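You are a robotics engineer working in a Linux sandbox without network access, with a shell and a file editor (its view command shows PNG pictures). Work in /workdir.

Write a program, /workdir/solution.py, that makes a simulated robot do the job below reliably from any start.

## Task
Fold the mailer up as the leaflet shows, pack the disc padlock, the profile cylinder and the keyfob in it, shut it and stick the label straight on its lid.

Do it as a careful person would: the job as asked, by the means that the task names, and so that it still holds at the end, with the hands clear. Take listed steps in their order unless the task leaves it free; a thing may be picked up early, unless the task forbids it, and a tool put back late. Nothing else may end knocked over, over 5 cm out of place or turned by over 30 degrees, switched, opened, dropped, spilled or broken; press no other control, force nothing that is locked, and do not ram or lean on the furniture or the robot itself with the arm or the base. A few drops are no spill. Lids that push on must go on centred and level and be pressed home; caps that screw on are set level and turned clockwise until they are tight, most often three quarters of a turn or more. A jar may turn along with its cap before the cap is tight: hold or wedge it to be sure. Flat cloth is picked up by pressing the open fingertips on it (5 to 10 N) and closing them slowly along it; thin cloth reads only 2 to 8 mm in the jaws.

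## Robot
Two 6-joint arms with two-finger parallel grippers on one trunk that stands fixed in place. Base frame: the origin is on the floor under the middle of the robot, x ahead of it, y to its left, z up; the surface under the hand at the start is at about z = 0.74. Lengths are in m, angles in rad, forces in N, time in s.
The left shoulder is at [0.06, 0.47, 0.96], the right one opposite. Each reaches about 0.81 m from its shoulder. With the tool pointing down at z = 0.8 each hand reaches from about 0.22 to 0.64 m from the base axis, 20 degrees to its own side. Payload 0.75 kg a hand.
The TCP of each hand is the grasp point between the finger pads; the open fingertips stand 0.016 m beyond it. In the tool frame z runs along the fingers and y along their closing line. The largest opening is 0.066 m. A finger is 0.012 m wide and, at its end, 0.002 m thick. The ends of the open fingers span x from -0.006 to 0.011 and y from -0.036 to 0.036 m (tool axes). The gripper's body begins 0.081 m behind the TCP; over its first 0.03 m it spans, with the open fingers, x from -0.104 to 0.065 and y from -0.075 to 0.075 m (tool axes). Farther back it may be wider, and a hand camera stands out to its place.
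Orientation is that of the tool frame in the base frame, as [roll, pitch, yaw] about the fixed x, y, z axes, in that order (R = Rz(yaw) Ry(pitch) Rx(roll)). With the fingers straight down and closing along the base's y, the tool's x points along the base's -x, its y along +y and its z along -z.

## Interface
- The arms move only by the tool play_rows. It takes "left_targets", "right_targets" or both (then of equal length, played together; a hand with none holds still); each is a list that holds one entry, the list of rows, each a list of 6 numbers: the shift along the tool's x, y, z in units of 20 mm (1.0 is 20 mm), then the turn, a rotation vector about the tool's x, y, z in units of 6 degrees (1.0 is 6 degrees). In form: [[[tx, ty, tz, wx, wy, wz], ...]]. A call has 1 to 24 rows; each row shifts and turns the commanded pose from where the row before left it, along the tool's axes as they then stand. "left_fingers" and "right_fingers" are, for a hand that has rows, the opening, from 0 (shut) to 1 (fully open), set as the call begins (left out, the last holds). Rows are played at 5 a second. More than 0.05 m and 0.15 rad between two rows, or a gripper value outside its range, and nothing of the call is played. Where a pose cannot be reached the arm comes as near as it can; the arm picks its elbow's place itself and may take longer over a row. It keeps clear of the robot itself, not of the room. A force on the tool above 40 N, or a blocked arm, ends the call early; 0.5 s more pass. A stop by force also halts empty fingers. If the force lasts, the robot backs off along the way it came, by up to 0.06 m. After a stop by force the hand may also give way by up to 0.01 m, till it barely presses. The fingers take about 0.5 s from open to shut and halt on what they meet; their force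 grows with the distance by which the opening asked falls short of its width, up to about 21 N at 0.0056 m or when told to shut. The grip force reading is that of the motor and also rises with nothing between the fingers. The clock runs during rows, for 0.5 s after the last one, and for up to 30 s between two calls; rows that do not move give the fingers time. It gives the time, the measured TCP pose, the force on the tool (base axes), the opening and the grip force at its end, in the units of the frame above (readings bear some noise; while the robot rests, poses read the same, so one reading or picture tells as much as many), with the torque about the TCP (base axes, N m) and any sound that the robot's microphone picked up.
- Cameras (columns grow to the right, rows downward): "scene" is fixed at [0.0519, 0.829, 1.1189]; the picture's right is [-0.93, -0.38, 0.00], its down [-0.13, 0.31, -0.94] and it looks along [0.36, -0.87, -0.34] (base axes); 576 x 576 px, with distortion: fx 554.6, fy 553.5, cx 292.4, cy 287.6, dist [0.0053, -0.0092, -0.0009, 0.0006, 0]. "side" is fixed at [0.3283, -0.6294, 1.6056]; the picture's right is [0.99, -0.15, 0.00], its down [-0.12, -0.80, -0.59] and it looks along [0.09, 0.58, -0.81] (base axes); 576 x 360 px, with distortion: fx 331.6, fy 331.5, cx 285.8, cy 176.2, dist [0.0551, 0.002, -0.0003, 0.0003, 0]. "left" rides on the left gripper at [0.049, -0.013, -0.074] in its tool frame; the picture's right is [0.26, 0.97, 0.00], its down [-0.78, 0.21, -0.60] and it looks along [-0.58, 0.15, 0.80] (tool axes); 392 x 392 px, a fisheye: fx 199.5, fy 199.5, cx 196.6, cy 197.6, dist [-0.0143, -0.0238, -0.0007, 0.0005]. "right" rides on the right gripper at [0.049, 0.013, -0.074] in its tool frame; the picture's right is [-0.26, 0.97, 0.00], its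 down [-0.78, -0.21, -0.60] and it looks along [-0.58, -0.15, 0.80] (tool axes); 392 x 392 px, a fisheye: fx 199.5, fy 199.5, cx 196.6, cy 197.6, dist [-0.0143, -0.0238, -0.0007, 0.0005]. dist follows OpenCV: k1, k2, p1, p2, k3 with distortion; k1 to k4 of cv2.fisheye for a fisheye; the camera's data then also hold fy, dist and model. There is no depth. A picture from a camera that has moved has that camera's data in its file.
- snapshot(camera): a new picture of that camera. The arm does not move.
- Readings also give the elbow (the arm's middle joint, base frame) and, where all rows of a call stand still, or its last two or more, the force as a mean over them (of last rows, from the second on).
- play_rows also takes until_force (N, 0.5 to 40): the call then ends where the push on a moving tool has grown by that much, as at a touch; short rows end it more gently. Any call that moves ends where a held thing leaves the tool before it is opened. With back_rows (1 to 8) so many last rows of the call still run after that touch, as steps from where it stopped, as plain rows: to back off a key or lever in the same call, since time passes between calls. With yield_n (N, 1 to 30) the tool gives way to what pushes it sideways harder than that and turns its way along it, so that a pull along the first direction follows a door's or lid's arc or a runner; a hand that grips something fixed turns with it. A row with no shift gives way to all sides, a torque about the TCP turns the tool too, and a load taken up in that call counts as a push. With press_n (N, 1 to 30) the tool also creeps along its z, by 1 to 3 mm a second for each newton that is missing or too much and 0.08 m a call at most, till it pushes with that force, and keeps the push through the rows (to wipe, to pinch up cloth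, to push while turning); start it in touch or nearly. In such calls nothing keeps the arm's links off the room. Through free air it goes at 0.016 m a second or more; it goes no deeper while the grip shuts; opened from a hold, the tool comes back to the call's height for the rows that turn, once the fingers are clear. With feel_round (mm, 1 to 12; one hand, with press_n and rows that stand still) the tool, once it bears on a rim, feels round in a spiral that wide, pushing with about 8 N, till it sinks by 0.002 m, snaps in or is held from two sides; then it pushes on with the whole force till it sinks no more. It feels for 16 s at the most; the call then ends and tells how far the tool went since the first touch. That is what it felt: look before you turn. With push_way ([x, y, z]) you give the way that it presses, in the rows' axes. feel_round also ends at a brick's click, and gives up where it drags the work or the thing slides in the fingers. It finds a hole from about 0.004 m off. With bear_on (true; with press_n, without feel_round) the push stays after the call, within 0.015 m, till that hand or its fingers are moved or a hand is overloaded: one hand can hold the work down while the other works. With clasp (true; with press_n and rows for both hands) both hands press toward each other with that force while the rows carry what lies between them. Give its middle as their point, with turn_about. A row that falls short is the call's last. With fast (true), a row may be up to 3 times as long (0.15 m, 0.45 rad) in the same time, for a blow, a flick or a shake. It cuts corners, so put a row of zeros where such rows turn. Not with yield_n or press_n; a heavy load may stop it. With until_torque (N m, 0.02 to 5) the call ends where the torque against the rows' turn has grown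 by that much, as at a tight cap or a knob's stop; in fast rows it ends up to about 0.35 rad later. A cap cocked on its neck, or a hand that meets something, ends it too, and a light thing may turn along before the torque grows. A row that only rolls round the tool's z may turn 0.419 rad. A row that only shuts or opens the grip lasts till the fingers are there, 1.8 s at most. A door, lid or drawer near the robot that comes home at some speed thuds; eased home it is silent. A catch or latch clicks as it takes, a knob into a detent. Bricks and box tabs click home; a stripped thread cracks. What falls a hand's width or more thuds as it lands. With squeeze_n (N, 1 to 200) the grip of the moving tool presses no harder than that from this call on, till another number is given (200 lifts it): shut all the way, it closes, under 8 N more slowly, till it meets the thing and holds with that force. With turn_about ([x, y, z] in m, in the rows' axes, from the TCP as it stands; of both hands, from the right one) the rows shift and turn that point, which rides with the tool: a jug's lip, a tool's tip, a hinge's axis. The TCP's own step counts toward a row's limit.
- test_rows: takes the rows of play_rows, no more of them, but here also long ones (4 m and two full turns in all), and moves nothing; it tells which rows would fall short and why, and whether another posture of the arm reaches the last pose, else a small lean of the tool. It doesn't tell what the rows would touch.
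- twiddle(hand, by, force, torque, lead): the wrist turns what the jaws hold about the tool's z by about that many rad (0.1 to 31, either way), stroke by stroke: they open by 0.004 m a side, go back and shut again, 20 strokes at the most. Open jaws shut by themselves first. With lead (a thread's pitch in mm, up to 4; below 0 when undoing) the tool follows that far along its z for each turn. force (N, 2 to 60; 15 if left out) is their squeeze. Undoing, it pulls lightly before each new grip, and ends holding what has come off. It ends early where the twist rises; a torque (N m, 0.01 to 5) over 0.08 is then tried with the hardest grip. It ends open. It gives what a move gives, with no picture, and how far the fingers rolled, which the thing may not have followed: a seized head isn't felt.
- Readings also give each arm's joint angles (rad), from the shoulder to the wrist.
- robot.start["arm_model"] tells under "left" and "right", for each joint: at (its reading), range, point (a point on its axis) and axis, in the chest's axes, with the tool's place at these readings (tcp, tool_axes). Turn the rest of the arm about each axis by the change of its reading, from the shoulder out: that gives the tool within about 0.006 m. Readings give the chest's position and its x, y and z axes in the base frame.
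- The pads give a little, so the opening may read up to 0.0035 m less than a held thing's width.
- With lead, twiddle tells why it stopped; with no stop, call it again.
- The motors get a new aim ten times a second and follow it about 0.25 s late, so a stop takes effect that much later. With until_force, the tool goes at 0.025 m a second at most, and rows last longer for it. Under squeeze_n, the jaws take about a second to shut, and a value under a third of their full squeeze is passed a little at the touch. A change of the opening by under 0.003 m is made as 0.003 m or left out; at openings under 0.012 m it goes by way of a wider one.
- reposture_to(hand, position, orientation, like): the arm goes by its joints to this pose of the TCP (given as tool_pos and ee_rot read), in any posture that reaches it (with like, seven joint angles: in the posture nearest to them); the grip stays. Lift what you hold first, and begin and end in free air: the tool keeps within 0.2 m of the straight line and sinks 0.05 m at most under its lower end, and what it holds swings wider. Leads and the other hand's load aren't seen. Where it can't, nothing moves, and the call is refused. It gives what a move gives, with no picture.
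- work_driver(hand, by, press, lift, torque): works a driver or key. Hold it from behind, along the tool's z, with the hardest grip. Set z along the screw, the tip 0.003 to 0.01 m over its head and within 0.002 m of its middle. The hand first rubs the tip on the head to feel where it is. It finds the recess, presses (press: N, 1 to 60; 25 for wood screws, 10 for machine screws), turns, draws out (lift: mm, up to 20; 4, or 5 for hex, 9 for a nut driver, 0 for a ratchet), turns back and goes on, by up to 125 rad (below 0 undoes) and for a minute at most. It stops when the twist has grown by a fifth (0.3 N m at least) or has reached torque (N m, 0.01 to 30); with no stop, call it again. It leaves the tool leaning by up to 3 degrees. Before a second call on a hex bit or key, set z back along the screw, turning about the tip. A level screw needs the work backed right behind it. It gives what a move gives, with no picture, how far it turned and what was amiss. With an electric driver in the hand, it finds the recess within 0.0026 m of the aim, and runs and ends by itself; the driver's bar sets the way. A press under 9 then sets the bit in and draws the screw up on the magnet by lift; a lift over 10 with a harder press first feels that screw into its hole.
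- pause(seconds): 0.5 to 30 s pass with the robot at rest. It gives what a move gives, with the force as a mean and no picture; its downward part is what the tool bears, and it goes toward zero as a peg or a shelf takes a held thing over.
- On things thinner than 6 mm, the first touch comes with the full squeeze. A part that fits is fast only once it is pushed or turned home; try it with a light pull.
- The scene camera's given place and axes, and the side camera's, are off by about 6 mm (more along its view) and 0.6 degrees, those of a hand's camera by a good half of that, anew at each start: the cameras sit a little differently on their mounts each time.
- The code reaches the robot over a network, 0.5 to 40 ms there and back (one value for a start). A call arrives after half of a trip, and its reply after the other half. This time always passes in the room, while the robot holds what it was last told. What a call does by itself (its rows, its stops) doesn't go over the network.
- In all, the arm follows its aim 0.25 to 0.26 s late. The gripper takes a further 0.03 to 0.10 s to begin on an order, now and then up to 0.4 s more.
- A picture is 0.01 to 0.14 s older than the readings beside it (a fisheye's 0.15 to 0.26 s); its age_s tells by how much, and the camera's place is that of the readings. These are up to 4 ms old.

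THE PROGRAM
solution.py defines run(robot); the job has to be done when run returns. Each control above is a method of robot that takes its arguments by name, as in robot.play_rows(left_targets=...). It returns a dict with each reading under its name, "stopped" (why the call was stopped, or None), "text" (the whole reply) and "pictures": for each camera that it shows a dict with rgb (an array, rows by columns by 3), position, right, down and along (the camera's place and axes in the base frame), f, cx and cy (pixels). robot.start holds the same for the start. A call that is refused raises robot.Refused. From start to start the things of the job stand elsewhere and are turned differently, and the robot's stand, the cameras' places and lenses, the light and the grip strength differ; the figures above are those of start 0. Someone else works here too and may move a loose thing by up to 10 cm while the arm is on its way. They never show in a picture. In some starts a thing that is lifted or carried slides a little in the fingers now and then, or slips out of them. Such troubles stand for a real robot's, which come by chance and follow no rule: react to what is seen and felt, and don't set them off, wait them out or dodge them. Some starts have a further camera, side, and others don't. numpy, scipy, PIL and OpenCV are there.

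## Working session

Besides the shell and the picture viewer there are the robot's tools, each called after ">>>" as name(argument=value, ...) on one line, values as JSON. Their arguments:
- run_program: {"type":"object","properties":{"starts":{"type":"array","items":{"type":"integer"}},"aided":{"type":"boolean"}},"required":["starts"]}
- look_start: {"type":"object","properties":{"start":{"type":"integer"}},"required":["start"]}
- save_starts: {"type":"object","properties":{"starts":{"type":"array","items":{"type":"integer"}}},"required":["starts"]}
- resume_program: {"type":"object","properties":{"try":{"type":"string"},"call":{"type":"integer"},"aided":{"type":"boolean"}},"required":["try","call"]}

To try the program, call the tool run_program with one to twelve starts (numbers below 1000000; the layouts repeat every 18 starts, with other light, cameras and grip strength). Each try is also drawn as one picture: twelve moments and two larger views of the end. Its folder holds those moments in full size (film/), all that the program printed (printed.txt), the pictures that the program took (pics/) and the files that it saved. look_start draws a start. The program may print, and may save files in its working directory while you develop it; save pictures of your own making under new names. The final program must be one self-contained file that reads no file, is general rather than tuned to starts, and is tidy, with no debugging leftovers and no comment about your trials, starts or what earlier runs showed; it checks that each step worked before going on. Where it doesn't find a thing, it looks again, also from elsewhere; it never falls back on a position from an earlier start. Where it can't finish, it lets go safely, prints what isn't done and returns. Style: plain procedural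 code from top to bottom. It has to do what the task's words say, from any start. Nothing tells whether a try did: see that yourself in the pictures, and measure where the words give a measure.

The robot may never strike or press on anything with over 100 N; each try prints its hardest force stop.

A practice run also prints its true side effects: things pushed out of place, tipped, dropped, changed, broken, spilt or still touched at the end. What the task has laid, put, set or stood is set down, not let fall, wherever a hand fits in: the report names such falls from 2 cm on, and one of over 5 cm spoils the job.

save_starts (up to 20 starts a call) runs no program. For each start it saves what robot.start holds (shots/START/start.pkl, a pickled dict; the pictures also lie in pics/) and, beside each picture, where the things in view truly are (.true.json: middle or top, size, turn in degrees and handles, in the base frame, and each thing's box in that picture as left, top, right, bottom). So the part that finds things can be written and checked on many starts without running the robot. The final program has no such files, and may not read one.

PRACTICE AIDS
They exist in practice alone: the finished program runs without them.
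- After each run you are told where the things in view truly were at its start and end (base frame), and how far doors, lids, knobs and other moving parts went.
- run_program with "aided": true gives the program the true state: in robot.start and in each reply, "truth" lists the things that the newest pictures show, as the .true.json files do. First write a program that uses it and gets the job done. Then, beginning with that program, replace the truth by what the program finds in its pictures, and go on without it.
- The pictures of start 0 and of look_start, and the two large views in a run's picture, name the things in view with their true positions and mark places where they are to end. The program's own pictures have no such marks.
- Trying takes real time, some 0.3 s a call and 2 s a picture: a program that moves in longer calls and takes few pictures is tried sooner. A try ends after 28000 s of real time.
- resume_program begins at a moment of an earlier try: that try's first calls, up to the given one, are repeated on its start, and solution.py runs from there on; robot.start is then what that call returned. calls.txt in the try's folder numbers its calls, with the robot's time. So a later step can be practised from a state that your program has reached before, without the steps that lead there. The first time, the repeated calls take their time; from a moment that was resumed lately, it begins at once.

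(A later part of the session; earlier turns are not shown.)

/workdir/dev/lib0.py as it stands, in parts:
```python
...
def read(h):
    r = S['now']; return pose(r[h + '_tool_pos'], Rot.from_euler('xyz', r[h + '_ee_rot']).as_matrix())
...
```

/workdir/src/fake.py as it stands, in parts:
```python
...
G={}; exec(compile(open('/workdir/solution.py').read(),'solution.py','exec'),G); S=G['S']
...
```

```bash
cd /workdir/src; cat e_act.py g_items.py
```

```text
# ---------------------------------------------------------------- working the card

def leading(R, direction, opening=0.0):
    """The corner of the fingertips that is foremost in that direction."""
    x, y, _ = np.tanh(6 * R.T @ direction)
    return TIP + [x * 0.0055, y * (opening / 2 + 0.001), 0]


def crease(name, changed={}):
    """A point on the panel's crease and the crease's direction."""
    frame = panel_frames(changed)[name]
    return apply(frame, PANELS[name][1]), frame[:3, :3] @ PANELS[name][2]


def on_panel(name, changed, x, y, lift=0.0):
    """Where the blank's point (x, y), lifted off the card's middle plane, is with the panel folded so far (mm)."""
    return apply(panel_frames(changed)[name], np.array([x, y, lift]) * MM)


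def hold(hand, x, y, out, back=0, opening=0.05, heading=90):
    """Press the mailer to the table with the fingertips."""
    R = facing(hand, heading, back, out)
    T = placed(R, spot(hand, x, y, 3), leading(R, -UP) * [1, 0, 1])
    travel(hand, nudge(drawn_back(T, 0.07), UP * 0.04))
    go({hand: nudge(T, UP * 0.008)}, {hand: opening})
    go({hand: [T, (T, -UP * 15)]}, step=0.004)


def let_go(hand):
    T = aim(hand)
    go({hand: [T, nudge(T, UP * 0.004), nudge(drawn_back(T, 0.07), UP * 0.04)]})


def push_braced(hand, stages, **options):
    """Go through the stages (pose, force) while the holding hand pushes the other way, so that the mailer stays."""
    other = OTHER[hand]
    return go({hand: stages, other: [(aim(other), -UP * 15 - force * [0.7, 0.7, 0]) for _, force in stages]}, **options)


def flick(hand, name, x, y, R, shares, degrees, force=7):
    """Raise a panel that lies flat by the friction of a fingertip against its edge; the creases share the turn."""
    point, axis = crease(name)
    edge = on_panel(name, dict.fromkeys(shares, 0), x, y, -1.5)
    outward = unit(edge - point - axis * ((edge - point) @ axis))
    tip = finger_towards(R, outward, OPENING)
    outside = placed(R, edge + outward * 0.006, tip)
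    travel(hand, nudge(outside, UP * 0.09))
    go({hand: nudge(outside, UP * 0.006)}, {hand: OPENING})
    go({hand: [outside, (outside, -UP * 6)]}, step=0.004, rest=1)
    sunk = UP * gap(outside, where(hand))[2]
    T = placed(R, edge + sunk, tip)
    push_braced(hand, [(T, -UP * 6 - outward * 9), (T, -UP * 4 - outward * force)], rest=1)
    stages = []
    for a in np.r_[1, 3, 5, np.linspace(8, degrees, int(degrees / 6))]:
        radial = turn(axis * np.radians(a)) @ outward
        T = placed(R, on_panel(name, {n: share * a for n, share in shares.items()}, x, y, -1.5) + sunk, tip)
        stages.append((T, -radial * force + np.cross(axis, radial) * 1.5))
    push_braced(hand, stages + [(nudge(T, radial * 0.012 + UP * rise), NO_FORCE) for rise in (0, 0.02)])
    for n, share in shares.items():
        expect(n, share * degrees * 0.52 - 3, 8)


def between(stages, step=8):
    """The stages' rows with others in between, so that no number changes by more than the step."""
    stages = np.array(stages, float)
    return np.concatenate([stages[:1]] + [np.linspace(a, b, int(abs(b - a).max() / step) + 2)[1:] for a, b in zip(stages, stages[1:])])


def finger_towards(R, direction, opening):
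    """The tip of the finger that stands on that side."""
    return TIP + [0, np.sign(R[:, 1] @ direction) * opening / 2, 0]


def against(name, changed, x, y, depth, R, tip, slant):
    """The pose in which a finger bears on the panel's outer face: with its tip so far (mm) from the edge's point (x, y),
    or, where the finger's face leans over the panel, with that face on the edge."""
    frame = panel_frames(changed)[name]
    point, axis = crease(name, changed)
    edge = apply(frame, np.array([x, y, -1.5]) * MM)
    radial, face = (unit(v - axis * (v @ axis)) for v in (edge - point, R @ rot('x', slant * np.sign(tip[1])) @ -UP))
    return placed(R, edge - depth * MM * (face if face @ frame[:3, 2] > 0 else radial), tip)


def arrived(hand, within):
    return np.linalg.norm(apply(where(hand), TIP) - apply(aim(hand), TIP)) < within


def insist(hand, T, limit=0.012):
    """Make up for what the card's spring holds the hand back by."""
    lead = np.zeros(3)
    for _ in range(2):
        lead += gap(where(hand), T)[:3]
        go({hand: nudge(T, unit(lead) * min(limit, np.linalg.norm(lead)))}, rest=1)


def wanting(hand):
    """The further push at the fingertips that would bring the hand to where it was sent."""
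    T, J, _ = forward(hand, S['q'][hand] + S['x'][OFFSETS[hand]])
    J = J[:3] + np.cross(J[3:].T, T[:3, :3] @ TIP).T
    return np.linalg.solve((J / STIFFNESS) @ J.T + 3e-4 * np.eye(3), apply(aim(hand), TIP) - apply(where(hand), TIP))


def push_through(hand, path, limit=14):
    """Follow the path step by step against the card's spring, while the holding hand keeps the mailer in its place."""
    other, push, brace = OTHER[hand], NO_FORCE, NO_FORCE
    held, down = aim(other), S['force'][other] * UP
    for T in path:
        if not go({hand: (T, push), other: (held, down + (brace - 0.7 * push) * [1, 1, 0])}):
            return False
        push, brace = (unit(f) * min(limit, np.linalg.norm(f)) for f in (push + 0.7 * wanting(hand), brace + 0.7 * wanting(other) * [1, 1, 0]))
    return True


def astride(name, x, y, towards, changed, flip):
    """The pose with the panel between the fingertips at the blank's point (x, y), the wrist in that direction on the blank."""
    frame = panel_frames(changed)[name]
    z, closing = -frame[:3, :3] @ np.r_[np.cos(np.radians(towards)), np.sin(np.radians(towards)), 0], flip * frame[:3, 2]
    return placed(np.c_[np.cross(closing, z), closing, z], apply(frame, np.array([x, y, 0]) * MM))


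def drawn_back(T, distance):
    return T @ pose([0, 0, -distance])


def pinch(hand, T):
    """Shut the jaws at this pose; True where they hold card."""
    go({hand: T}, {hand: 0}, rest=4)
    return 0.0008 < width(hand) < 0.013


def scoop(hand, name, x, edge, T):
    """Slip the lower finger along the table under the edge of a flap that stands a little off it."""
    R = T[:3, :3]
    outside, under = (placed(R, spot(hand, x, y, 5), finger_towards(R, -UP, OPENING)) for y in (edge + 10, edge - 12))
    travel(hand, nudge(outside, UP * 0.07))
    go({hand: nudge(outside, UP * 0.01)}, {hand: OPENING})
    go({hand: [outside, under]}, step=0.008)


def steer(name, x, y, flip, creases, stages):
    """Poses that carry a pinched panel through stages of the wrist's direction on the blank and these creases' angles."""
    return [astride(name, x, y, towards, dict(zip(creases, degrees)), flip) for towards, *degrees in between(stages, 6)]


def wait(seconds):
    S['now'] = S['robot'].pause(seconds=seconds)


def drag(place, at, out):
    """Slide the mailer over the table under both hands."""
    start, grips = S['x'][PLACE].copy(), {}
    for hand in HANDS:
        grips[hand] = placed(box()[:3, :3].T @ facing(hand, 90, 0, out), spot(hand, *at, 3))
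        travel(hand, nudge(grips[hand], UP * 0.09))
    go({hand: nudge(T, UP * 0.004) for hand, T in grips.items()}, dict.fromkeys(HANDS, 0))
    go({hand: [T, (T, -UP * 10)] for hand, T in grips.items()}, step=0.004)
    before = [apply(inv(box()) @ where(hand), TIP) for hand in HANDS]
    paths = {hand: [] for hand in HANDS}
    for t in np.linspace(0, 1, 9)[1:]:
        last, S['x'][PLACE] = box(), start + t * (place - start)
        for hand, T in grips.items():
            step = apply(box() @ inv(last) @ T, TIP) - apply(T, TIP)
            grips[hand] = nudge(T, step)
            paths[hand].append((grips[hand], -UP * 10 + unit(step) * min(4, np.linalg.norm(step) / 0.001)))
    slack = {hand: unit(gap(path[0][0], path[-1][0])[:3]) * 0.006 for hand, path in paths.items()}
    go({hand: [(nudge(T, slack[hand]), force) for T, force in path] for hand, path in paths.items()}, step=0.012, rest=1)
    after = [apply(where(hand), TIP) - slack[hand] for hand in HANDS]
    yaw = np.angle(complex(*(after[0] - after[1])[:2]) / complex(*(before[0] - before[1])[:2]))
    S['x'][PLACE] = np.r_[(np.mean(after, 0) - turn(yaw * UP) @ np.mean(before, 0))[:2], yaw]
    go({hand: [where(hand), nudge(where(hand), UP * 0.005), nudge(where(hand), UP * 0.09)] for hand in HANDS})
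    may_have_slid(0.015)


def slide_to(place, at, out, seen_from):
    for _ in range(4):
        drag(place, at, out)
        look('left', seen_from, 190, 150, far=True)
        look('right', seen_from, 190, 110)
        if (abs(S['x'][PLACE] - place) < [0.01, 0.012, 0.06]).all():
            return True
    return False


# ---------------------------------------------------------------- the things to pack
# name: (width across the grip, height, radius of the window it is matched in)

ITEMS = {'disc padlock': (0.057, 0.018, 0.036), 'profile cylinder': (0.033, 0.017, 0.043), 'keyfob': (0.036, 0.016, 0.038)}
GROUNDS = ((90, 93, 105), (160, 130, 105))


def drawing(name, u, v, ground):
    """The thing's colours seen from above, at points given in mm along and across it."""
    steel, brass, dark, blue = (175, 175, 175), (195, 150, 65), (60, 60, 70), (60, 105, 200)
    patches = {
        'disc padlock': [(np.hypot(u, v) < 28.6, steel), ((u > 10) & (u < 29) & (abs(v) < 8), ground), (np.hypot(u + 3, v) < 8, brass)],
        'profile cylinder': [((abs(u) < 35) & (abs(v) < 16), brass), ((abs(u) < 5) & (abs(v - 8) < 8), dark)],
        'keyfob': [(np.hypot(np.maximum(abs(u) - 19, 0), np.maximum(abs(v) - 7, 0)) < 11, blue),
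                   (np.hypot(abs(u - 8) - 8, v) < 6, steel)]}
    image = np.full(u.shape + (3,), ground, np.float32)
    for where_so, colour in patches[name]:
        image[where_so] = colour
    return image


def features(image):
    """Warmth of colour, and strength of edges whichever side is the brighter."""
    logs = cv2.GaussianBlur(np.log(image + 25), (0, 0), 0.8)
    slopes = np.sqrt(sum(np.gradient(logs, axis=axis) ** 2 for axis in (0, 1)).sum(2))
    return logs[..., 0] - logs[..., 2], cv2.GaussianBlur(np.tanh(slopes / 0.15), (0, 0), 0.7)


def match_item(name, picture, centre, half, ground, step, yaws):
    """Where around that centre the thing fits best: score (1 at most), x, y and yaw."""
    _, height, radius = ITEMS[name]
    points, local = square(half + radius, step) + centre, square(radius, step)
    image, seen = from_above(picture, points, TABLE + height - 0.001)
    if not seen.any():
        return (0, *centre, 0)
    image[~seen] = np.median(image[seen], 0)
    if name == 'profile cylinder':
        glare = np.clip((image[..., 1] - 215) / 25, 0, 1)
        image[..., 2] = np.minimum(image[..., 2], 255 - 165 * glare)
    window = np.float32(np.linalg.norm(local, axis=2) < radius)
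    window /= window.sum()
    found, best = features(image), (0, *centre, 0)
    spreads = [np.sqrt(abs(cv2.filter2D(f * f, -1, window) - cv2.filter2D(f, -1, window) ** 2) + 0.05 ** 2) for f in found]
    for yaw in yaws:
        u, v = np.moveaxis(local @ turn(yaw * UP)[:2, :2] / MM, -1, 0)
        scores = 0
        for f, spread, wanted in zip(found, spreads, features(drawing(name, u, v, ground))):
            wanted = wanted - (wanted * window).sum()
            scores = scores + cv2.filter2D(f, -1, wanted * window / np.sqrt((wanted ** 2 * window).sum())) / spread / 2
        scores = scores * seen * (abs(points - centre).max(2) <= half)
        best = max(best, (scores.max(), *points[np.unravel_index(scores.argmax(), scores.shape)], yaw))
    return best


def find_item(name, picture, centre, half):
    yaws = np.radians(np.arange(0, 360, 12))
    (_, x, y, yaw), ground = max((match_item(name, picture, centre, half, ground, 0.002, yaws), ground) for ground in GROUNDS)
    return match_item(name, picture, np.array([x, y]), 0.005, ground, 0.001, yaw + np.radians(np.arange(-10, 11, 2)))


def survey(names, heading=0):
    """Look over the left of the table for these things; notes x, y and yaw of each, or None."""
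    best = dict.fromkeys(names, (0.6,))
    for x, y in ((0.34, 0.34), (0.53, 0.26), (0.53, 0.46)):
        T = pose([x, y, 1.03], rot('y', -10 * (x > 0.5)) @ rot('z', heading) @ DOWN)
        travel('left', T)
        picture = still_picture('left', T)
        for name in names:
            best[name] = max(best[name], find_item(name, picture, np.array([0.48, 0.3]), 0.34))
    for name in names:
        S['items'][name] = best[name][1:] or None
    trace('survey', best) #dbg


def grasp_for(name):
    """The most upright grip across the thing that the left arm reaches, clear of the leaflet and best leant away from the fisheye."""
    (x, y, yaw), choices = S['items'][name], []
    for heading in (0, 180) + (90, 270) * (name == 'disc padlock'):
        for lean in (8, 16, 24, 0, -8, -16, -24):
            for tilt in (0, 7, -7) + (14, -14) * (name != 'disc padlock'):
                R = rot('z', np.degrees(yaw) + heading) @ rot('x', tilt) @ rot('y', lean) @ DOWN
                T = placed(R, np.array([x, y, TABLE + 0.004 + ITEMS[name][0] / 2 * np.sin(np.radians(abs(tilt)))]))
                palm = apply(T, np.concatenate(PALM[:4]))
                cost = abs(lean) + 30 * (lean < 8) + 2 * abs(tilt) + 10 * (heading % 180 > 0)
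                cost += 400 * max(0, (palm[:, 0] - 0.4 * (palm[:, 2] - TABLE))[palm[:, 1] < 0.24].max(initial=0) - 0.62)
                choices.append((cost + 1000 * (palm[:, 0].min() < 0.19 and palm[:, 2].min() < 0.845), len(choices), T, lean))
    for _, _, T, lean in sorted(choices):
        q = true_joints('left', T, np.array([0.3, 0.5, 1.5, 0, 1, np.arctan2(T[1, 0], -T[0, 0])]))[0]
        reached = [true_joints('left', P, q) for P in (T, drawn_back(T, 0.08))]
        if all(miss < 0.001 and q[1] < 1.15 and q[2] > 0.45 and q[4] > 0.25 and abs(q[5]) < 2.8 for q, miss in reached):
            return T, lean
    raise RuntimeError('the %s lies out of reach' % name)


def holds(name):
    return abs(width('left') - ITEMS[name][0]) < 0.008


def pick(name):
    """Look at the thing from close by, follow it if it has been moved, and lift it; gives the hand's lean, or None."""
    for _ in range(3):
        T, lean = grasp_for(name)
        travel('left', drawn_back(T, 0.08))
        picture, noted = still_picture('left', drawn_back(T, 0.065)), S['items'][name]
        score, *S['items'][name] = find_item(name, picture, np.array(noted[:2]), 0.12)
        trace('pick', name, score, noted, lean) #dbg
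        if score < 0.58:
            return None
        seen, new_lean = grasp_for(name)
        if np.linalg.norm(gap(T, seen)[:3]) < 0.02 and np.linalg.norm(gap(T, seen)[3:]) < 0.5:
            break
    else:
        return None
    go({'left': [drawn_back(seen, 0.05), drawn_back(seen, 0.025)]}, {'left': ITEMS[name][0] + 0.018})
    if go({'left': seen}, step=0.008):
        go({'left': seen}, {'left': 0}, rest=4)
    if holds(name) and go({'left': drawn_back(seen, 0.035)}, step=0.015) and holds(name):
        return new_lean
    go({'left': aim('left')}, {'left': OPENING}, rest=2)
    go({'left': drawn_back(seen, 0.08)})


def carry(name, stops):
    """Take the thing along straight lines, the hand turning as its joints allow; False where it has slipped out."""
    start, q, path = aim('left'), S['q']['left'], []
    for T in stops:
        end = posture('left', T)
        for t in np.linspace(0, 1, int(abs(end - q).max() / 0.3) + 2)[1:]:
            path.append(pose(blend(start, T, t)[:3, 3], true_pose('left', q + t * (end - q))[:3, :3]))
        start, q = T, end
    return go({'left': path}) and holds(name)


def set_down(name, T):
    """Lower the thing till it bears, open a little and draw back; False where it was lost before."""
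    go({'left': [drawn_back(T, 0.012)]}, step=0.015)
    go({'left': (T, -UP * 4)}, step=0.004, rest=1)
    held = holds(name)
    go({'left': aim('left')}, {'left': ITEMS[name][0] + 0.005}, rest=2)
    go({'left': [T, drawn_back(T, 0.025)]}, step=0.008)
    return held


def out_of_the_way(x, y):
    return y > max(0.31, 0.46 - 0.7 * max(0, x - 0.42))


def in_mailer(x, y):
    return (abs(apply(inv(box()), [x, y, TABLE])[:2]) < [0.05, 0.085]).all()


def park(name, lean):
    """Set the held thing down at the table's left, clear of the others."""
    others = np.array([place[:2] for other, place in S['items'].items() if place and other != name]).reshape(-1, 2)
    spots = [(x, y) for x in np.arange(0.32, 0.55, 0.02) for y in np.arange(0.4, 0.55, 0.02) if out_of_the_way(x, y - 0.045)]
    x, y = min(spots, key=lambda p: np.linalg.norm(p - aim('left')[:2, 3])
               + 20 * np.maximum(0, 0.11 - np.linalg.norm(others - p, axis=1)).sum())
    T = placed(rot('y', lean) @ DOWN, np.array([x, y, TABLE + 0.004]))
    done = carry(name, [drawn_back(T, 0.035)]) and set_down(name, T)
    go({'left': drawn_back(aim('left'), 0.06)})
    S['items'][name] = (x, y, 0.0)
    return done


def pack(name, lean):
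    """Set the held thing into the mailer; beside a wall the hand tilts inward, so that its fingers keep off the wall's top."""
    if lean < 8:
        return park(name, lean)
    y, tilt = {'profile cylinder': (-57, -14), 'keyfob': (56, 14), 'disc padlock': (0, 0)}[name]
    R = box()[:3, :3] @ rot('x', tilt) @ rot('y', -lean) @ rot('z', 180) @ DOWN
    T = placed(R, spot('left', 4, y, 7 + ITEMS[name][0] / MM / 2 * np.sin(np.radians(abs(tilt)))))
    x, y, _ = apply(inv(box()), aim('left')[:3, 3]) / MM
    stops = [pose(spot('left', x, 330, 55), aim('left')[:3, :3])] * bool(x > 0 and y < 330)
    stops += [placed(rot('z', swing) @ R, spot('left', -10, y, z))
              for swing, y, z in ((50, 330, 40), (30, 240, 40), (15, 170, 92), (0, 100, 92))]
    if not carry(name, stops + [drawn_back(T, 0.088)]):
        return False
    set_down(name, T)
    go({'left': drawn_back(T, 0.1)})
    score, *S['items'][name] = find_item(name, still_picture('left', drawn_back(T, 0.11)), T[:2, 3], 0.04)
    trace('packed', name, score) #dbg
    return score > 0.5


def move_item(name, deliver, is_there):
    """Pick the thing up and deliver it; where it is missed or lost, look for it again."""
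    stand_by('right')
    for heading in (0, 40, -40, 0, 40):
        if S['items'][name]:
            if is_there(*S['items'][name][:2]):
                return True
            lean = pick(name)
            if lean is not None and deliver(name, lean) and is_there(*S['items'][name][:2]):
                return True
        survey([name], heading)
    return False


def clear_room():
    """Move the things to pack out of the space that folding needs."""
    survey(list(ITEMS))
    order = sorted(ITEMS, key=lambda name: -(S['items'][name] or (0, 0))[1])
    return all(move_item(name, park, out_of_the_way) for name in order)
```

```bash
cd /workdir/src; cat h_shut.py i_label.py j_main.py fake.py mk.sh rs.sh
```

```text
# ---------------------------------------------------------------- shutting

def tuck_grip(hand, *stages):
    s = SIDE[hand]
    return steer('tuck', 295, s * 60, -s, ('lid', 'tuck'), [(s * 60, lid, tuck) for lid, tuck in stages])


def hold_tuck(hand, tuck):
    """Pinch the corner of the tuck flap, hold the lid upright by it and bend the flap so far."""
    path = tuck_grip(hand, (angle('lid'), angle('tuck')), (0, min(tuck, angle('tuck'))), (0, tuck))
    if not take_card(hand, path[0], -1, 0.055):
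        return False
    go({hand: path + [(path[-1], -UP * 5)]})
    expect('lid', 3, 3)
    expect('tuck', tuck * 0.93, 3)
    return True


def fold_wing(hand):
    name, path = hand + ' wing', []
    for degrees, back in between([(min(-20, angle(name) - 20), 0), (70, 10), (168, 42)], 12):
        R = facing(hand, 90, back, 62)
        push = panel_frames({'lid': 0, name: degrees})[name][:3, 2]
        path.append(placed(R, on_panel(name, {'lid': 0, name: degrees}, 196, SIDE[hand] * 137, -1.5), leading(R, push)))
    if not hold_tuck(OTHER[hand], 0):
        return
    travel(hand, drawn_back(path[0], 0.06), -1)
    go({hand: [drawn_back(path[0], 0.03), path[0]]}, {hand: 0})
    go({hand: path})
    insist(hand, path[-1], 0.008)
    wait(8)
    go({hand: path[::-1][:9] + [drawn_back(path[-9], 0.07)]})
    release(OTHER[hand], 0.04)
    expect(name, 96, 5)


def corner_grip(lid, tuck, opening):
    """The left hand's pose with one fingertip on the lid and one on the tuck flap, their crease between them."""
    frames, R = panel_frames({'lid': lid, 'tuck': tuck}), facing('left', 90, 0, 8)
    back, front = np.tan(np.radians([lid + angle('back') - 90, 270 - lid - tuck - angle('back')]))
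    corner = apply(frames['tuck'], np.array([248.3, 0, 0]) * MM) + unit(-frames['lid'][:3, 2] - frames['tuck'][:3, 2]) * 0.0026
    depth = opening / (back + front)
    return placed(R, corner - UP * depth + box()[:3, 0] * (depth * back - opening / 2))


def tuck_in(inward):
    """The right hand bends the tuck flap over; the left takes it over by the corner and steers it in behind the front wall."""
    if not hold_tuck('right', 98):
        return
    look('left', 0, 190, 215)
    check('tuck') #dbg
    start, ahead = corner_grip(angle('lid'), 98, 0.046), box()[:3, 0]
    travel('left', nudge(start, UP * 0.05 + ahead * 0.004))
    go({'left': [nudge(start, UP * 0.02 + ahead * 0.004), nudge(start, ahead * 0.004)]}, {'left': 0.062})
    go({'left': start}, {'left': 0.046}, rest=1)
    release('right', 0.009)
    go({'right': nudge(aim('right'), UP * 0.08)})
    go({'left': [(nudge(corner_grip(lid, 112, 0.046), ahead * inward * share), -UP * 4)
                 for lid, share in between([(12, 0), (25, 0.3), (38, 1), (54, 1)], 4)]}, step=0.008)
    tell('entering') #dbg
    go({'left': [(nudge(corner_grip(lid, tuck, 0.046), ahead * inward), -UP * 4)
                 for lid, tuck in between([(54, 112), (64, 112), (72, 108)], 3)]}, step=0.005)
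    tell('entered') #dbg
    go({'left': aim('left')}, {'left': 0.06}, rest=1)
    go({'left': nudge(aim('left'), UP * 0.07)})
    expect('lid', 73, 3)
    expect('tuck', 102, 3)


def press_lid(x, y, force, opening):
    T = placed(facing('left', 0, 0, 0), spot('left', x, y, 68))
    go({'left': nudge(T, UP * 0.012)}, {'left': opening})
    go({'left': [T, (T, -UP * force)]}, step=0.004, rest=1)
    go({'left': [T, nudge(T, UP * 0.012)]})


def shut_lid():
    sprung = [{'lid': lid, 'tuck': tuck} for lid in (0, 15, 30, 45, 58) for tuck in (30, 55)]
    for inward in (0.005, 0.008, 0.003, 0.011):
        tuck_in(inward)
        look('left', -40, 170, 190, 'lid', sprung)
        check('lid') #dbg
        if angle('lid') > 64 and angle('tuck') > 85:
            T = placed(facing('left', 0, 0, 0), spot('left', -35, 0, 115))
            travel('left', T)
            press_lid(-35, 0, 14, OPENING)
            go({'left': T})
            expect('lid', 91, 2)
            expect('tuck', 89, 0)
            look('left', 0, 170, 130, 'lid', sprung)
            check('lid') #dbg
            if angle('lid') > 87:
                return True
        else:
            look('right', -40, 170, 190)
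    return False


# ---------------------------------------------------------------- the label
# Its frame lies in its middle, x along it away from the end that overhangs the feeder.

LABEL = np.array([0.114, 0.076])
LABEL_GRIP = placed(rot('z', 15) @ np.array([[0, 0, 1], [1, 0, 0], [0, 1, 0]]), np.array([0.01 - LABEL[0] / 2, 0, 0]))
LABEL_PITCH = 32
LABEL_DROOP = (8.5, 4, 1)
FEEDER_TOP = 0.815


def whiteness(image):
    return cv2.GaussianBlur(image.min(2).astype(np.float32), (0, 0), 0.6)


def search_label(picture, centre, half, z):
    """The level pose at that height in which a white patch of the label's size is seen, or None."""
    points = square(half, 0.002) + centre
    image, seen = from_above(picture, points, z)
    white = whiteness(image) * seen
    for level in (0.75, 0.6, 0.87):
        patches = cv2.morphologyEx(np.uint8(white > level * white.max()), cv2.MORPH_CLOSE, np.ones((3, 3), np.uint8))
        for outline in cv2.findContours(patches, cv2.RETR_EXTERNAL, cv2.CHAIN_APPROX_NONE)[0]:
            middle, sides, degrees = cv2.minAreaRect(np.float32(points[outline[:, 0, 1], outline[:, 0, 0]]))
            if abs(np.sort(sides)[::-1] / LABEL - 1).max() < 0.2:
                return pose([*middle, z], rot('z', (degrees + 90 * (sides[1] > sides[0]) + 90) % 180 - 90))


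def label_rim(bends):
    """Points round the label and the outline's direction there, with it hanging by these bends at each quarter of its length."""
    slopes = np.radians(np.cumsum(np.r_[0, bends]))
    spine = np.cumsum(np.r_[[[-2, 0, 0]], np.c_[np.cos(slopes), np.zeros(4), -np.sin(slopes)]], 0) * LABEL[0] / 4
    corners = np.r_[spine + [0, LABEL[1] / 2, 0], spine[::-1] - [0, LABEL[1] / 2, 0]]
    sides = [np.linspace(a, b, int(np.linalg.norm(b - a) / 0.005) + 2) for a, b in zip(corners, np.roll(corners, -1, 0))]
    return np.concatenate([side[1:-1] for side in sides]), np.concatenate([np.diff(side[1:], axis=0) for side in sides]), spine


def fit_label(picture, T, spreads, bends=(0, 0, 0)):
    """Correct the label's pose by its outline, within these spreads of shift and turn; None where too little fits."""
    rim, directions, _ = label_rim(bends)
    image, mask, camera, shift = whiteness(picture['rgb']), clear_view(picture), camera_of(picture), np.zeros(6)
    for reach in (20, 12, 6, 3, 2):
        now = nudge(T, shift)
        points = apply(now, rim)
        uv, normals, slopes = across(picture, camera, points, directions @ now[:3, :3].T)
        offsets, strength = find_edges(image, mask, uv, normals, reach)
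        J, good = np.c_[slopes, np.cross(points - now[:3, 3], slopes)], strength > 20
        step = robust_step(J[good], offsets[good], np.diag(spreads) ** 2, shift, max(0.3, reach / 6))[0]
        shift += step
    fits = good & (abs(offsets - J @ step) < 1.2)
    trace('fit', picture, uv, sample(mask, uv) > 0, fits, good & False, mask, shift) #dbg
    trace('label', shift, fits.mean()) #dbg
    return nudge(T, shift) if fits.mean() > 0.45 else None


def find_label():
    """The label's pose on its feeder, or None."""
    for x, y in ((0.42, -0.32), (0.52, -0.25), (0.46, -0.44)):
        T = pose([x, y, 1.0], DOWN)
        travel('right', T)
        found = search_label(still_picture('right', T), np.array([0.52, -0.35]), 0.25, FEEDER_TOP)
        if found is not None:
            T = found @ pose([-0.045, 0, 0.06], DOWN)
            travel('right', T)
            found = fit_label(still_picture('right', T), found, [0.02, 0.02, 0.004, 0, 0, 0.1])
        if found is not None:
            return found


def take_label():
    """Pinch the label's overhanging end and peel it off the feeder."""
    stand_by('left')
    L = find_label()
    if L is None:
        return False
    T = placed(L[:3, :3] @ rot('y', LABEL_PITCH) @ LABEL_GRIP[:3, :3], apply(L @ LABEL_GRIP, TIP))
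    travel('right', nudge(drawn_back(T, 0.04), UP * 0.02), -1)
    go({'right': drawn_back(T, 0.03)}, {'right': 0.03})
    go({'right': T}, step=0.01)
    go({'right': T}, {'right': 0}, rest=4)
    go({'right': [nudge(T, UP * z - L[:3, 0] * back) for back, z in ((0.005, 0.01), (0.02, 0.04), (0.03, 0.09))]}, step=0.01)
    return True


def line_up_label(goal):
    """Hang the label's free end just over its place; gives the hand's pose in the label's frame, or None where it isn't seen."""
    end, grip = label_rim(LABEL_DROOP)[2][-1], LABEL_GRIP
    hanging = placed(goal[:3, :3] @ rot('y', LABEL_PITCH), apply(goal, [LABEL[0] / 2, 0, 0.014]), end)
    go({'right': [nudge(hanging @ grip, UP * 0.025), hanging @ grip]})
    for x in (45, 60, 30, 45):
        picture = look('left', x, 25, 150)
        seen = fit_label(picture, where('right') @ inv(grip), [0.008, 0.008, 0.005, 0.04, 0.06, 0.08], LABEL_DROOP)
        if seen is not None:
            grip = inv(seen) @ aim('right')
            go({'right': hanging @ grip}, step=0.004)
            if np.linalg.norm(apply(seen, end) - apply(hanging, end)) < 0.004:
                break
    return None if grip is LABEL_GRIP else grip


def stick_label():
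    """Set the free end down first, roll the label out, and press it on from there towards the fingers."""
    for _ in range(3):
        if not take_label():
            return False
        goal = box() @ pose([0.0016, -0.02, 0.069])
        grip = line_up_label(goal)
        if grip is not None:
            break
    else:
        return False
    tell_label('hover') #dbg
    goal, path = box() @ pose([0.0016, -0.02, 0.069]), []
    for bends in np.linspace(LABEL_DROOP, (-20, -12, 0), 12):
        end = label_rim(bends)[2][-1]
        path.append(placed(goal[:3, :3] @ rot('y', LABEL_PITCH), apply(goal, [LABEL[0] / 2, 0, 0]), end) @ grip)
    go({'right': path}, step=0.005, rest=1)
    tell_label('laid') #dbg
    travel('left', placed(facing('left', 0, 0, 0), spot('left', 44, -20, 110)))
    for x in (44, 16):
        press_lid(x, -20, 8, 0.056)
    go({'right': aim('right')}, {'right': 0.008}, rest=2)
    go({'right': nudge(aim('right'), UP * 0.015 - goal[:3, 0] * 0.022)}, step=0.005)
    go({'right': nudge(aim('right'), [0.02, -0.2, 0.06])})
    for opening in (0.056, 0.018):
        for x in (44, 16, -13, -41):
            press_lid(x, -20, 8, opening)
    picture = look('left', 0, 60, 170)
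    seen = fit_label(picture, box() @ pose([0.0016, -0.02, 0.069]), [0.008, 0.008, 0.001, 0.01, 0.02, 0.08])
    tell_label('end') #dbg
    return seen is not None and abs(rotvec((inv(box()) @ seen)[:3, :3])[2]) < np.radians(5)


# ---------------------------------------------------------------- the job

def slide_forward():
    """Make room in front of the blank; turn it away from the feeder where that stands close."""
    label = find_label()
    x, y, _ = apply(label, [-LABEL[0] / 2, LABEL[1] / 2, 0]) if label is not None else (0, 0, 0)
    return slide_to((0.39, 0.095, -0.09) if x < 0.425 and y > -0.265 else (0.39, 0.085, 0), (-25, 178), 0, -25)


STEPS = [
    ('finding the blank', calibrate),
    ('clearing room to fold', clear_room),
    ('squaring the blank up', slide_to, (0.305, 0.05, 0), (95, 135), 10, 110),
    ('raising the back wall', fold, raise_back_wall, 'left', 'back', 74),
    ('sliding the blank forward', slide_forward),
    ('folding the left back ear', fold, fold_back_ear, 'left', 'left back ear', 78),
    ('folding the right back ear', fold, fold_back_ear, 'right', 'right back ear', 78),
    ('raising the front wall', fold, raise_front_wall, 'left', 'front', 74),
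    ('folding the left front ear', fold, fold_front_ear, 'left', 'left front ear', 78),
    ('folding the right front ear', fold, fold_front_ear, 'right', 'right front ear', 78),
    ('lifting the left side', fold, start_side, 'left', 'left outer wall', 29),
    ('rolling the left side in', lock_side, 'left'),
    ('lifting the right side', fold, start_side, 'right', 'right outer wall', 29),
    ('rolling the right side in', lock_side, 'right'),
    ('packing the profile cylinder', move_item, 'profile cylinder', pack, in_mailer),
    ('packing the keyfob', move_item, 'keyfob', pack, in_mailer),
    ('packing the disc padlock', move_item, 'disc padlock', pack, in_mailer),
    ('folding the right wing', fold, fold_wing, 'right', 'right wing', 88),
    ('folding the left wing', fold, fold_wing, 'left', 'left wing', 88),
    ('shutting the lid', shut_lid),
    ('sticking the label on', stick_label),
]


def clear_hands():
    for hand in HANDS:
        go({hand: where(hand)}, {hand: min(OPENING, width(hand) + 0.02)}, rest=2, squeeze_n=200)
        withdraw(hand)


def run(robot):
    begin(robot)
    first = restore() #dbg
    for number, (what, step, *arguments) in enumerate(STEPS):
        if number < first: continue #dbg
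        if number >= globals().get('LAST', 99): break #dbg
        mark(str(number)) #dbg
        try:
            trouble = None if step(*arguments) else 'it did not work'
        except (RuntimeError, robot.Refused) as error:
            trouble = error
        if trouble:
            print('Stopped at %s: %s. Not done: %s.' % (what, trouble, ', '.join(later[0] for later in STEPS[number:])))
            break
    dump() #dbg
    clear_hands()
    summary() #dbg
"""Offline dry run: perfect arms, no vision.  usage: fake.py START"""
import sys, pickle, numpy as np
from scipy.spatial.transform import Rotation
sys.path.insert(0,'/workdir/dev'); import util
G={}; exec(compile(open('/workdir/solution.py').read(),'solution.py','exec'),G); S=G['S']
k=int(sys.argv[1]); start=pickle.load(open(f'/workdir/shots/{k}/start.pkl','rb')); th=util.truth(k); start['truth']=list(th.values())
class R:
    class Refused(Exception): pass
    def __init__(s): s.start=start; s.now=dict(start); s.now['clock']=0; s.calls=0; s.sq=200
    def out(s):
        s.calls+=1
        for h in G['HANDS']:
            q=S['q'][h]; T=G['forward'](h,q)[0]
            s.now[h+'_tool_pos']=T[:3,3]; s.now[h+'_ee_rot']=Rotation.from_matrix(T[:3,:3]).as_euler('xyz'); s.now[h+'_joint angles']=np.insert(q,2,0)
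        s.now.update(stopped=None,text='click click' if s.sq==18 else ''); return dict(s.now)
    def play_rows(s,**a):
        s.sq=a.get('squeeze_n',s.sq)
        for h in G['HANDS']:
            if h+'_fingers' in a: s.now[h+'_gripper_width']=max(0.002,a[h+'_fingers']*0.066)
            for n,(w,_,_) in G['ITEMS'].items():
                if h=='left' and a.get('left_fingers')==0 and n in S.get('items',{}) and S['items'][n] and np.linalg.norm(G['apply'](G['aim'](h),G['TIP'])-[*S['items'][n][:2],0.745])<0.015: s.now['left_gripper_width']=w
        s.now['clock']=round(s.now['clock']+0.5+0.2*len(a.get('left_targets',a.get('right_targets'))[0]),1); return s.out()
    def reposture_to(s,hand,position,orientation,like):
        T=G['pose'](position,Rotation.from_euler('xyz',orientation).as_matrix())
        S['q'][hand]=G['inverse'](hand,T,np.delete(like,2))[0]; return s.out()
    def pause(s,seconds): s.now['clock']+=seconds; return s.out()
    def snapshot(s,camera): return dict(s.now,truth=start["truth"])
G['FAKE']=True
G['picture_of']=lambda hand:{'hand':hand,'fits':dict.fromkeys(G['NAMES'],np.ones(9))}
G['fit_mount']=lambda *a:None
G['fit_mailer']=lambda *a,**k:1.0
G['search_mailer']=lambda *a:S['x'].__setitem__(G['PLACE'],G['true_place'](start['truth']))
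G['search_folds']=G['dump']=G['tell']=G['show']=G['check']=lambda *a,**k:None
L=G['CACHE']['feeder']=G['pose'](th['label']['centre'],G['rot']('z',th['label']['yaw']+90))
G['search_label']=lambda *a:L
G['fit_label']=lambda p,T,*a:T
def find(n,p,centre,half):
    if half<0.1: return (1,*centre,0)
    return (1,*(S['items'].get(n) or (*th[n]['centre'][:2],np.radians(th[n]['yaw']+90*(n[0]=='d')))))
G['find_item']=find
if sys.argv[2:]: G['LAST']=int(sys.argv[2])
r=R(); G['run'](r); print('calls',r.calls,'time',r.now['clock'])
#!/bin/bash
cd /workdir/src; cat a_geo.py b_model.py c_arm.py d_see.py z_dbg.py e_act.py f_fold.py g_items.py h_shut.py i_label.py j_main.py "$@" > ../solution.py
#!/bin/bash
# rs.sh RUN TAG [xN.py] : build a program that resumes from a checkpoint
cd /workdir/src; d=$(ls -d ../runs/$1*|head -1); ./mk.sh $3
echo "CK = '$(base64 -w0 $d/ck_$2.pkl)'; FIRST = '$2'" >> ../solution.py
python3 -c "import pickle;print('try','$(basename $d)','call',pickle.load(open('$d/ck_$2.pkl','rb'))[0])"
```

```bash
cd /workdir/src; cat z_dbg.py; cat ../dev/nt.sh
```

```text
import pickle
np.set_printoptions(precision=4, suppress=True, linewidth=200)
LOG = []
def state(): return {k: pickle.loads(pickle.dumps(v)) for k, v in S.items() if k not in ('robot', 'now')}
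WORST = {}
def cloud(parts):
    t = np.linspace(0, 1, 5)[:, None, None, None]
    return np.concatenate([np.unique((p[:, None] * t + p[None] * (1 - t)).reshape(-1, 3).round(4), axis=0) for p in parts])
def panel_distance(name, frame, points):
    p = apply(inv(frame), points); p = p[abs(p[:, 2]) < 0.03]
    if not len(p): return 0.03
    o = PANELS[name][3]; e = np.roll(o, -1, 0) - o; d = p[:, None, :2] - o
    t = np.clip((d * e).sum(2) / (e * e).sum(1), 0, 1)
    d = np.where(inside(o, p[:, :2]), 0, np.linalg.norm(d - t[..., None] * e, axis=2).min(1))
    return np.hypot(d, p[:, 2]).min() - 0.0015
def clearances(hand, T, opening=None):
    from scipy.spatial import cKDTree
    if 'palm' not in CACHE: CACHE['palm'] = cloud(PALM)
    def fingers(w):
        k = round(w, 3)
        if k not in CACHE: CACHE[k] = cloud(finger_parts(w))
        return CACHE[k]
    f = fingers(width(hand) if opening is None else opening)
    palm = apply(T, CACHE['palm']); allp = np.r_[palm, apply(T, f)]
    key = ('tree', S['q'][OTHER[hand]].tobytes())
    if key not in CACHE: CACHE[key] = cKDTree(apply(aim(OTHER[hand]), np.r_[CACHE['palm'], fingers(width(OTHER[hand]))]))
    out = {'table': palm[:, 2].min() - TABLE, 'slab': np.maximum(allp[:, 0] - 0.18, allp[:, 2] - 0.833).min(),
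           'other': CACHE[key].query(allp[::3], distance_upper_bound=0.05)[0].min() - 0.008,
           'feeder': feeder_distance(allp)}
    tips = np.r_[palm, apply(T, f[f[:, 2] < -0.012])]
    frames = _panel_frames()
    for name in NAMES:
        n = name
        while n and n not in MOVING: n = PANELS[n][0]
        if n or abs(frames[name][2, 2]) > 0.99 and frames[name][2, 3] < TABLE + 0.01: continue
        out[name] = panel_distance(name, frames[name], tips)
    return out
def feeder_distance(p):
    p = apply(inv(CACHE['feeder']), p)
    a = np.maximum(abs(p - [0.026, 0, -0.04]) - [0.056, 0.052, 0.04], -1); b = np.maximum(abs(p - [0, 0, 0]) - [0.057, 0.038, 0.001], -1)
    d = lambda a: (np.linalg.norm(np.maximum(a, 0), axis=1) + np.minimum(a.max(1), 0)).min()
    return min(d(a), d(b))
CACHE = {}
MOVING = set()
_panel_frames, _expect = panel_frames, expect
def panel_frames(changed={}):
    MOVING.update(changed); return _panel_frames(changed)
def expect(name, degrees, spread):
    MOVING.discard(name); _expect(name, degrees, spread)
def warn(*a):
    key = (a[0], a[1], S['now']['clock'] // 20)
    if key not in CACHE and CACHE.get('n', 0) < 40: print('  ', S['now']['clock'], *a); CACHE['n'] = CACHE.get('n', 0) + 1
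    CACHE[key] = 1
def trace(what, *a):
    if what == 'reach':
        hand, T, q, miss = a
        lim = S['arm'][hand]['range']
        at = np.round(apply(inv(box()) @ T, TIP) * 1000)
        if miss > 0.002: warn('UNREACHABLE', hand, at, round(miss, 4), np.round(q, 2))
        elif (np.minimum(q - lim[:, 0], lim[:, 1] - q) < 0.07).any() or abs(q - S['q'][hand]).max() > 0.45: warn('NEAR LIMIT/JUMP', hand, at, np.round(q, 2), np.round(q - S['q'][hand], 2))
        elif q[2] < 0.3: warn('STRETCHED', hand, at, np.round(q, 2))
        elif abs(q[4]) < 0.15: warn('SINGULAR', hand, at, np.round(q, 2))
        for k, v in (clearances(hand, T) if 'FAKE' in globals() else {}).items():
            if v < WORST.get((hand, k), (9,))[0]: WORST[hand, k] = (v, np.round(apply(inv(box()) @ T, TIP) * 1000))
    elif what == 'repose' and 'FAKE' in globals():
        hand, q = a
        for t in np.linspace(0, 1, 16):
            T = true_pose(hand, S['q'][hand] + t * (q - S['q'][hand]))
            for k, v in clearances(hand, T).items():
                if v < 0.014: warn('REPOSE ' + k, hand, round(v * 1000), np.round(apply(inv(box()) @ T, TIP) * 1000))
    elif what == 'played':
        for (hand, k), (v, at) in WORST.items():
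            if v < (0.02 if k == "table" else 0.012 if k == "feeder" else 0.008): warn('CLOSE ' + k, hand, round(v * 1000), at)
        WORST.clear()
        r = S['now']
        extra = [l for l in r['text'].split('\n') if l and not l.startswith(('clock', 'left_', 'right_', 'chest', 'left joints', 'right joints', 'stops so far', 'stopped in'))]
        extra = [l for l in extra if 'click' not in l]
        if extra or r['stopped']: (print if 'FAKE' in globals() or 'LOUD' in globals() else note)('   !', r['clock'], r['stopped'], extra)
        LOG.append(('move', {k: v for k, v in r.items() if k not in ('pictures', 'truth')}, {h: S['q'][h].copy() for h in HANDS}))
    elif what == 'picture':
        LOG.append(('picture', a[0], state(), S['now']['clock']))
    elif what == 'fit':
        picture, uv, seen, fits, on_card, mask, wobble = a
        im = cv2.resize(picture['rgb'][:, :, ::-1], None, fx=2, fy=2)
        im[cv2.resize(mask, None, fx=2, fy=2) == 0] //= 2
        for u, f, c in zip(uv[seen], fits[seen], on_card[seen]): cv2.circle(im, (int(u[0] * 2 + 1), int(u[1] * 2 + 1)), 1, ((255, 200, 0) if c else (0, 255, 0)) if f else ((255, 0, 255) if c else (0, 0, 255)), -1)
        S['nfit'] = S.get('nfit', 0) + 1
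        cv2.imwrite('fit%03d.jpg' % S['nfit'], im); S['wobble'] = wobble
    elif what == 'share':
        note('share', a[0], round(float(a[1]), 2), 'fit%03d' % S.get('nfit', 0), np.round(S['x'][PLACE], 3), brief(a[2]), '%d/%d' % (sum(a[3]), len(a[3])))
        if a[1] < 0.65 and not a[2]: print('  poor', S['now']['clock'], a[0], round(float(a[1]), 2), 'fit%03d' % S.get('nfit', 0))
    elif what == 'folds':
        k = int(np.argmax(a[1])); note('folds', a[0][k], a[1][k])
        if a[1][k] > 15: print('  other folds', S['now']['clock'], a[0][k], a[1][k])
    elif what == 'survey': note('survey', {k: np.round(v, 3) for k, v in a[0].items()})
    elif what == 'pick': note('pick', a[0], round(float(a[1]), 2), np.round(a[2], 3), np.round(S['items'][a[0]], 3), a[3])
    elif what == 'packed': note('packed', a[0], round(float(a[1]), 2), np.round(apply(inv(box()), [*S['items'][a[0]][:2], TABLE]) * 1000))
    elif what == 'label': note('label', np.round(a[0][:3] * 1000, 1), np.round(np.degrees(a[0][3:]), 1), round(float(a[1]), 2))
NOTES = []
def note(*a):
    NOTES.append('%5d ' % S['now']['clock'] + ' '.join(map(str, a)))
    if 'FAKE' not in globals(): open('notes.txt', 'w').write('\n'.join(NOTES) + '\n')
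    if 'LOUD' in globals(): print(NOTES[-1])
def check(name, fits=[0]):
    note('est', name, '%d/%d' % (sum(fits), len(fits)), brief({n: angle(n) for n in NAMES})); tell('   ', ('scene', 'left', 'right'))
def tell_label(tag):
    if 'truth' not in S['robot'].start or 'FAKE' in globals(): return
    t = {x['name']: x for cam in ('scene', 'left') for x in S['robot'].snapshot(camera=cam).get('truth', [])}
    if 'label' in t and 'mailer' in t:
        B, x = pose(t['mailer']['centre'], rot('z', t['mailer']['yaw'] + 90)), t['label']
        note(tag, 'label', (apply(inv(B), x['centre']) * 1000).round(), x['yaw'] - t['mailer']['yaw'], x['foot_top_z'])
def summary():
    note('end'); print('time', S['now']['clock'], 'retries', [m for m in RETRY])
RETRY = []
def restore():
    if 'CK' not in globals():
        S['robot'] = Counted(S['robot']); return 0
    resume(S['robot']); return int(FIRST)
def dump(): pickle.dump(LOG, open('log.pkl', 'wb'))
def short(n): return n[7:].replace('front wall', 'front').replace('back wall', 'back').replace('tuck flap', 'tuck').replace('lid wing', 'wing')
def brief(A): return ' '.join('%s=%d' % (n if ' ' not in n else ''.join(w[0] for w in n.split()).upper(), round(A[n])) for n in NAMES if n in A and abs(A[n]) > 1.5)
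def tell(tag='', cams=('scene', 'left', 'right')):
    t = {}
    if 'truth' not in S['robot'].start: return
    for cam in cams:
        r = S['robot'].snapshot(camera=cam); t.update({x['name']: x for x in r.get('truth', [])})
    m = t.get('mailer', {}); S['truth'] = t
    A = {short(n): v['now'] for n, v in t.items() if 'moves' in v and short(n) in FOLD}
    if 'centre' in m:
        B = pose(m['centre'], rot('z', m['yaw'] + 90))
        for wall, sg in (('back', 1), ('front', -1)):
            for n, v in t.items():
                if wall not in A and n.endswith(wall + ' ear'):
                    c = apply(inv(B), v['centre']) * 1000; e = np.radians(v['now'])
                    A[wall] = np.degrees(np.arctan2(c[2], sg * c[0] - 61.5) - np.arctan2(29.2 * np.sin(e), 34.5))
    LOG.append(('truth', A, m, S['now']['clock']))
    off = '' if not m else '(%d %d %d tilt %d)' % (*np.round((np.array(m['centre'][:2]) - S['x'][PLACE][:2]) * 1000), round(m['yaw'] + 90 - np.degrees(S['x'][PLACE][2])), m['tilt'])
    note('TRUE', tag, off, brief(A))
    return A
def true_place(things):
    t = {x['name']: x for x in things}; c = np.array(t['mailer']['centre'])
    return c[0], c[1], np.radians(t['mailer']['yaw'] + 90)
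def show(hand, tag=''):
    D = gap(aim(hand), where(hand)); r = S['now']
    note(tag, hand[0], '%d: %.0f %.0f %.1f err %.1f %.1f %.1f F %d %d %d w %.1f' % (r['clock'], *apply(inv(box()) @ where(hand), TIP) * 1000, *D[:3] * 1000, *r[hand + '_ft_force'], width(hand) * 1000))




class Counted:
    def __init__(self, robot, n=0): self.robot, self.n, self.start, self.Refused = robot, n, robot.start, robot.Refused
    def __getattr__(self, name):
        def call(**a):
            r = getattr(self.robot, name)(**a); self.n += 1; return r
        return call
def mark(tag):
    note('== step', tag, STEPS[int(tag)][0] if tag.isdigit() else '')
    if 'FAKE' in globals(): return print('== step', tag)
    pickle.dump((S['robot'].n, state()), open('ck_%s.pkl' % tag, 'wb')); dump()
def resume(robot):
    MOVING.clear()
    import base64
    n, s = pickle.loads(base64.b64decode(CK)); S.update(s); S.setdefault('clicks', 0); S['robot'] = Counted(robot, 0); S['now'] = dict(robot.start); S['robot'].n = n
    if 'FAKE' in globals(): robot.out(); S['now'] = robot.out()


#!/bin/bash
# short notes of the last (or given) run
d=${1:+$(ls -d /workdir/runs/$1*|head -1)/}; d=${d:-$(ls -d /workdir/runs/*/|tail -1)}
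grep -v " share \| est " ${d}notes.txt | sed -E 's/ (LBE|LFE|RBE|RFE|LW|RW|lid)=-?[0-9]+//g; s/ tilt 0//; s/ +/ /g; s/ [lr] [0-9]+:/:/; s/TRUE //' | cut -c1-120
```

```bash
cd /workdir/src; python3 - <<'E'
s=open('fake.py').read()
s=s.replace("""            for n,(w,_,_) in G['ITEMS'].items():""","""            tip=G['apply'](G['inv'](G['box']())@G['aim'](h),G['TIP'])*1000
            if a.get(h+'_fingers')==0 and abs(abs(tip[1])-100)<5 and tip[2]<30 and abs(tip[0]+28)<5: s.now[h+'_gripper_width']=0.009
            for n,(w,_,_) in G['ITEMS'].items():""")
open('fake.py','w').write(s)
E
./mk.sh; python3 fake.py 0 2>&1 | tail -60
```

```text
== step 0
== step 1
== step 2
== step 3
== step 4
== step 5
== step 6
== step 7
   241.3 CLOSE table left 20 [-76. 129.  44.]
== step 8
   300.8 CLOSE lid left 6 [-29.  88.  53.]
   300.8 CLOSE tuck left 7 [-32.  80.  53.]
   300.8 CLOSE left wing left 1 [-27. 104.  53.]
== step 9
   321.6 CLOSE lid right 6 [-29. -88.  53.]
   321.6 CLOSE tuck right 7 [-32. -80.  53.]
   321.6 CLOSE right wing right 5 [-27. -95.  53.]
== step 10
== step 11
   419.5 CLOSE left outer wall left 7 [-28. 100.  13.]
   419.5 CLOSE left inner wall left 7 [-28. 100.  13.]
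   420.4 CLOSE left outer wall left 7 [-28. 100.  13.]
   420.4 CLOSE left inner wall left 7 [-28. 100.  13.]
   425.0 REPOSE tuck left 13 [-27.  99.  91.]
   427.2 REPOSE lid left 14 [  1.  95. 133.]
== step 12
   452.7 CLOSE tuck right 8 [ -38. -110.  119.]
== step 13
   512.8 CLOSE right outer wall right 7 [ -28. -100.   13.]
   512.8 CLOSE right inner wall right 7 [ -28. -100.   13.]
   518.5 REPOSE tuck right 14 [-27. -99.  91.]
   520.7 REPOSE tuck right 11 [ -1. -95. 199.]
== step 14
   544.3 CLOSE lid left 6 [  2. -54.  23.]
   544.3 CLOSE tuck left 8 [ -5. -42.  71.]
== step 15
   550.8 REPOSE tuck left 10 [-11. -31. 117.]
   562.0 CLOSE tuck left 8 [-10. 123.  92.]
   562.0 CLOSE left wing left 2 [-10. 217.  57.]
   566.8 CLOSE lid left 6 [ 2. 53. 23.]
== step 16
   573.1 REPOSE tuck left 9 [-11.  30. 117.]
   589.3 CLOSE lid left 7 [ 2. -0. 19.]
== step 17
== step 18
== step 19
   679.2 CLOSE lid left 1 [-35.   0.  68.]
   679.2 CLOSE tuck left 2 [-35.   0.  68.]
   681.1 CLOSE lid left 1 [-35.   0.  68.]
   681.1 CLOSE tuck left 2 [-35.   0.  68.]
== step 20
   687.3 CLOSE feeder right 9 [   1. -450.   79.]
time 754.6 retries []
calls 892 time 754.6
```

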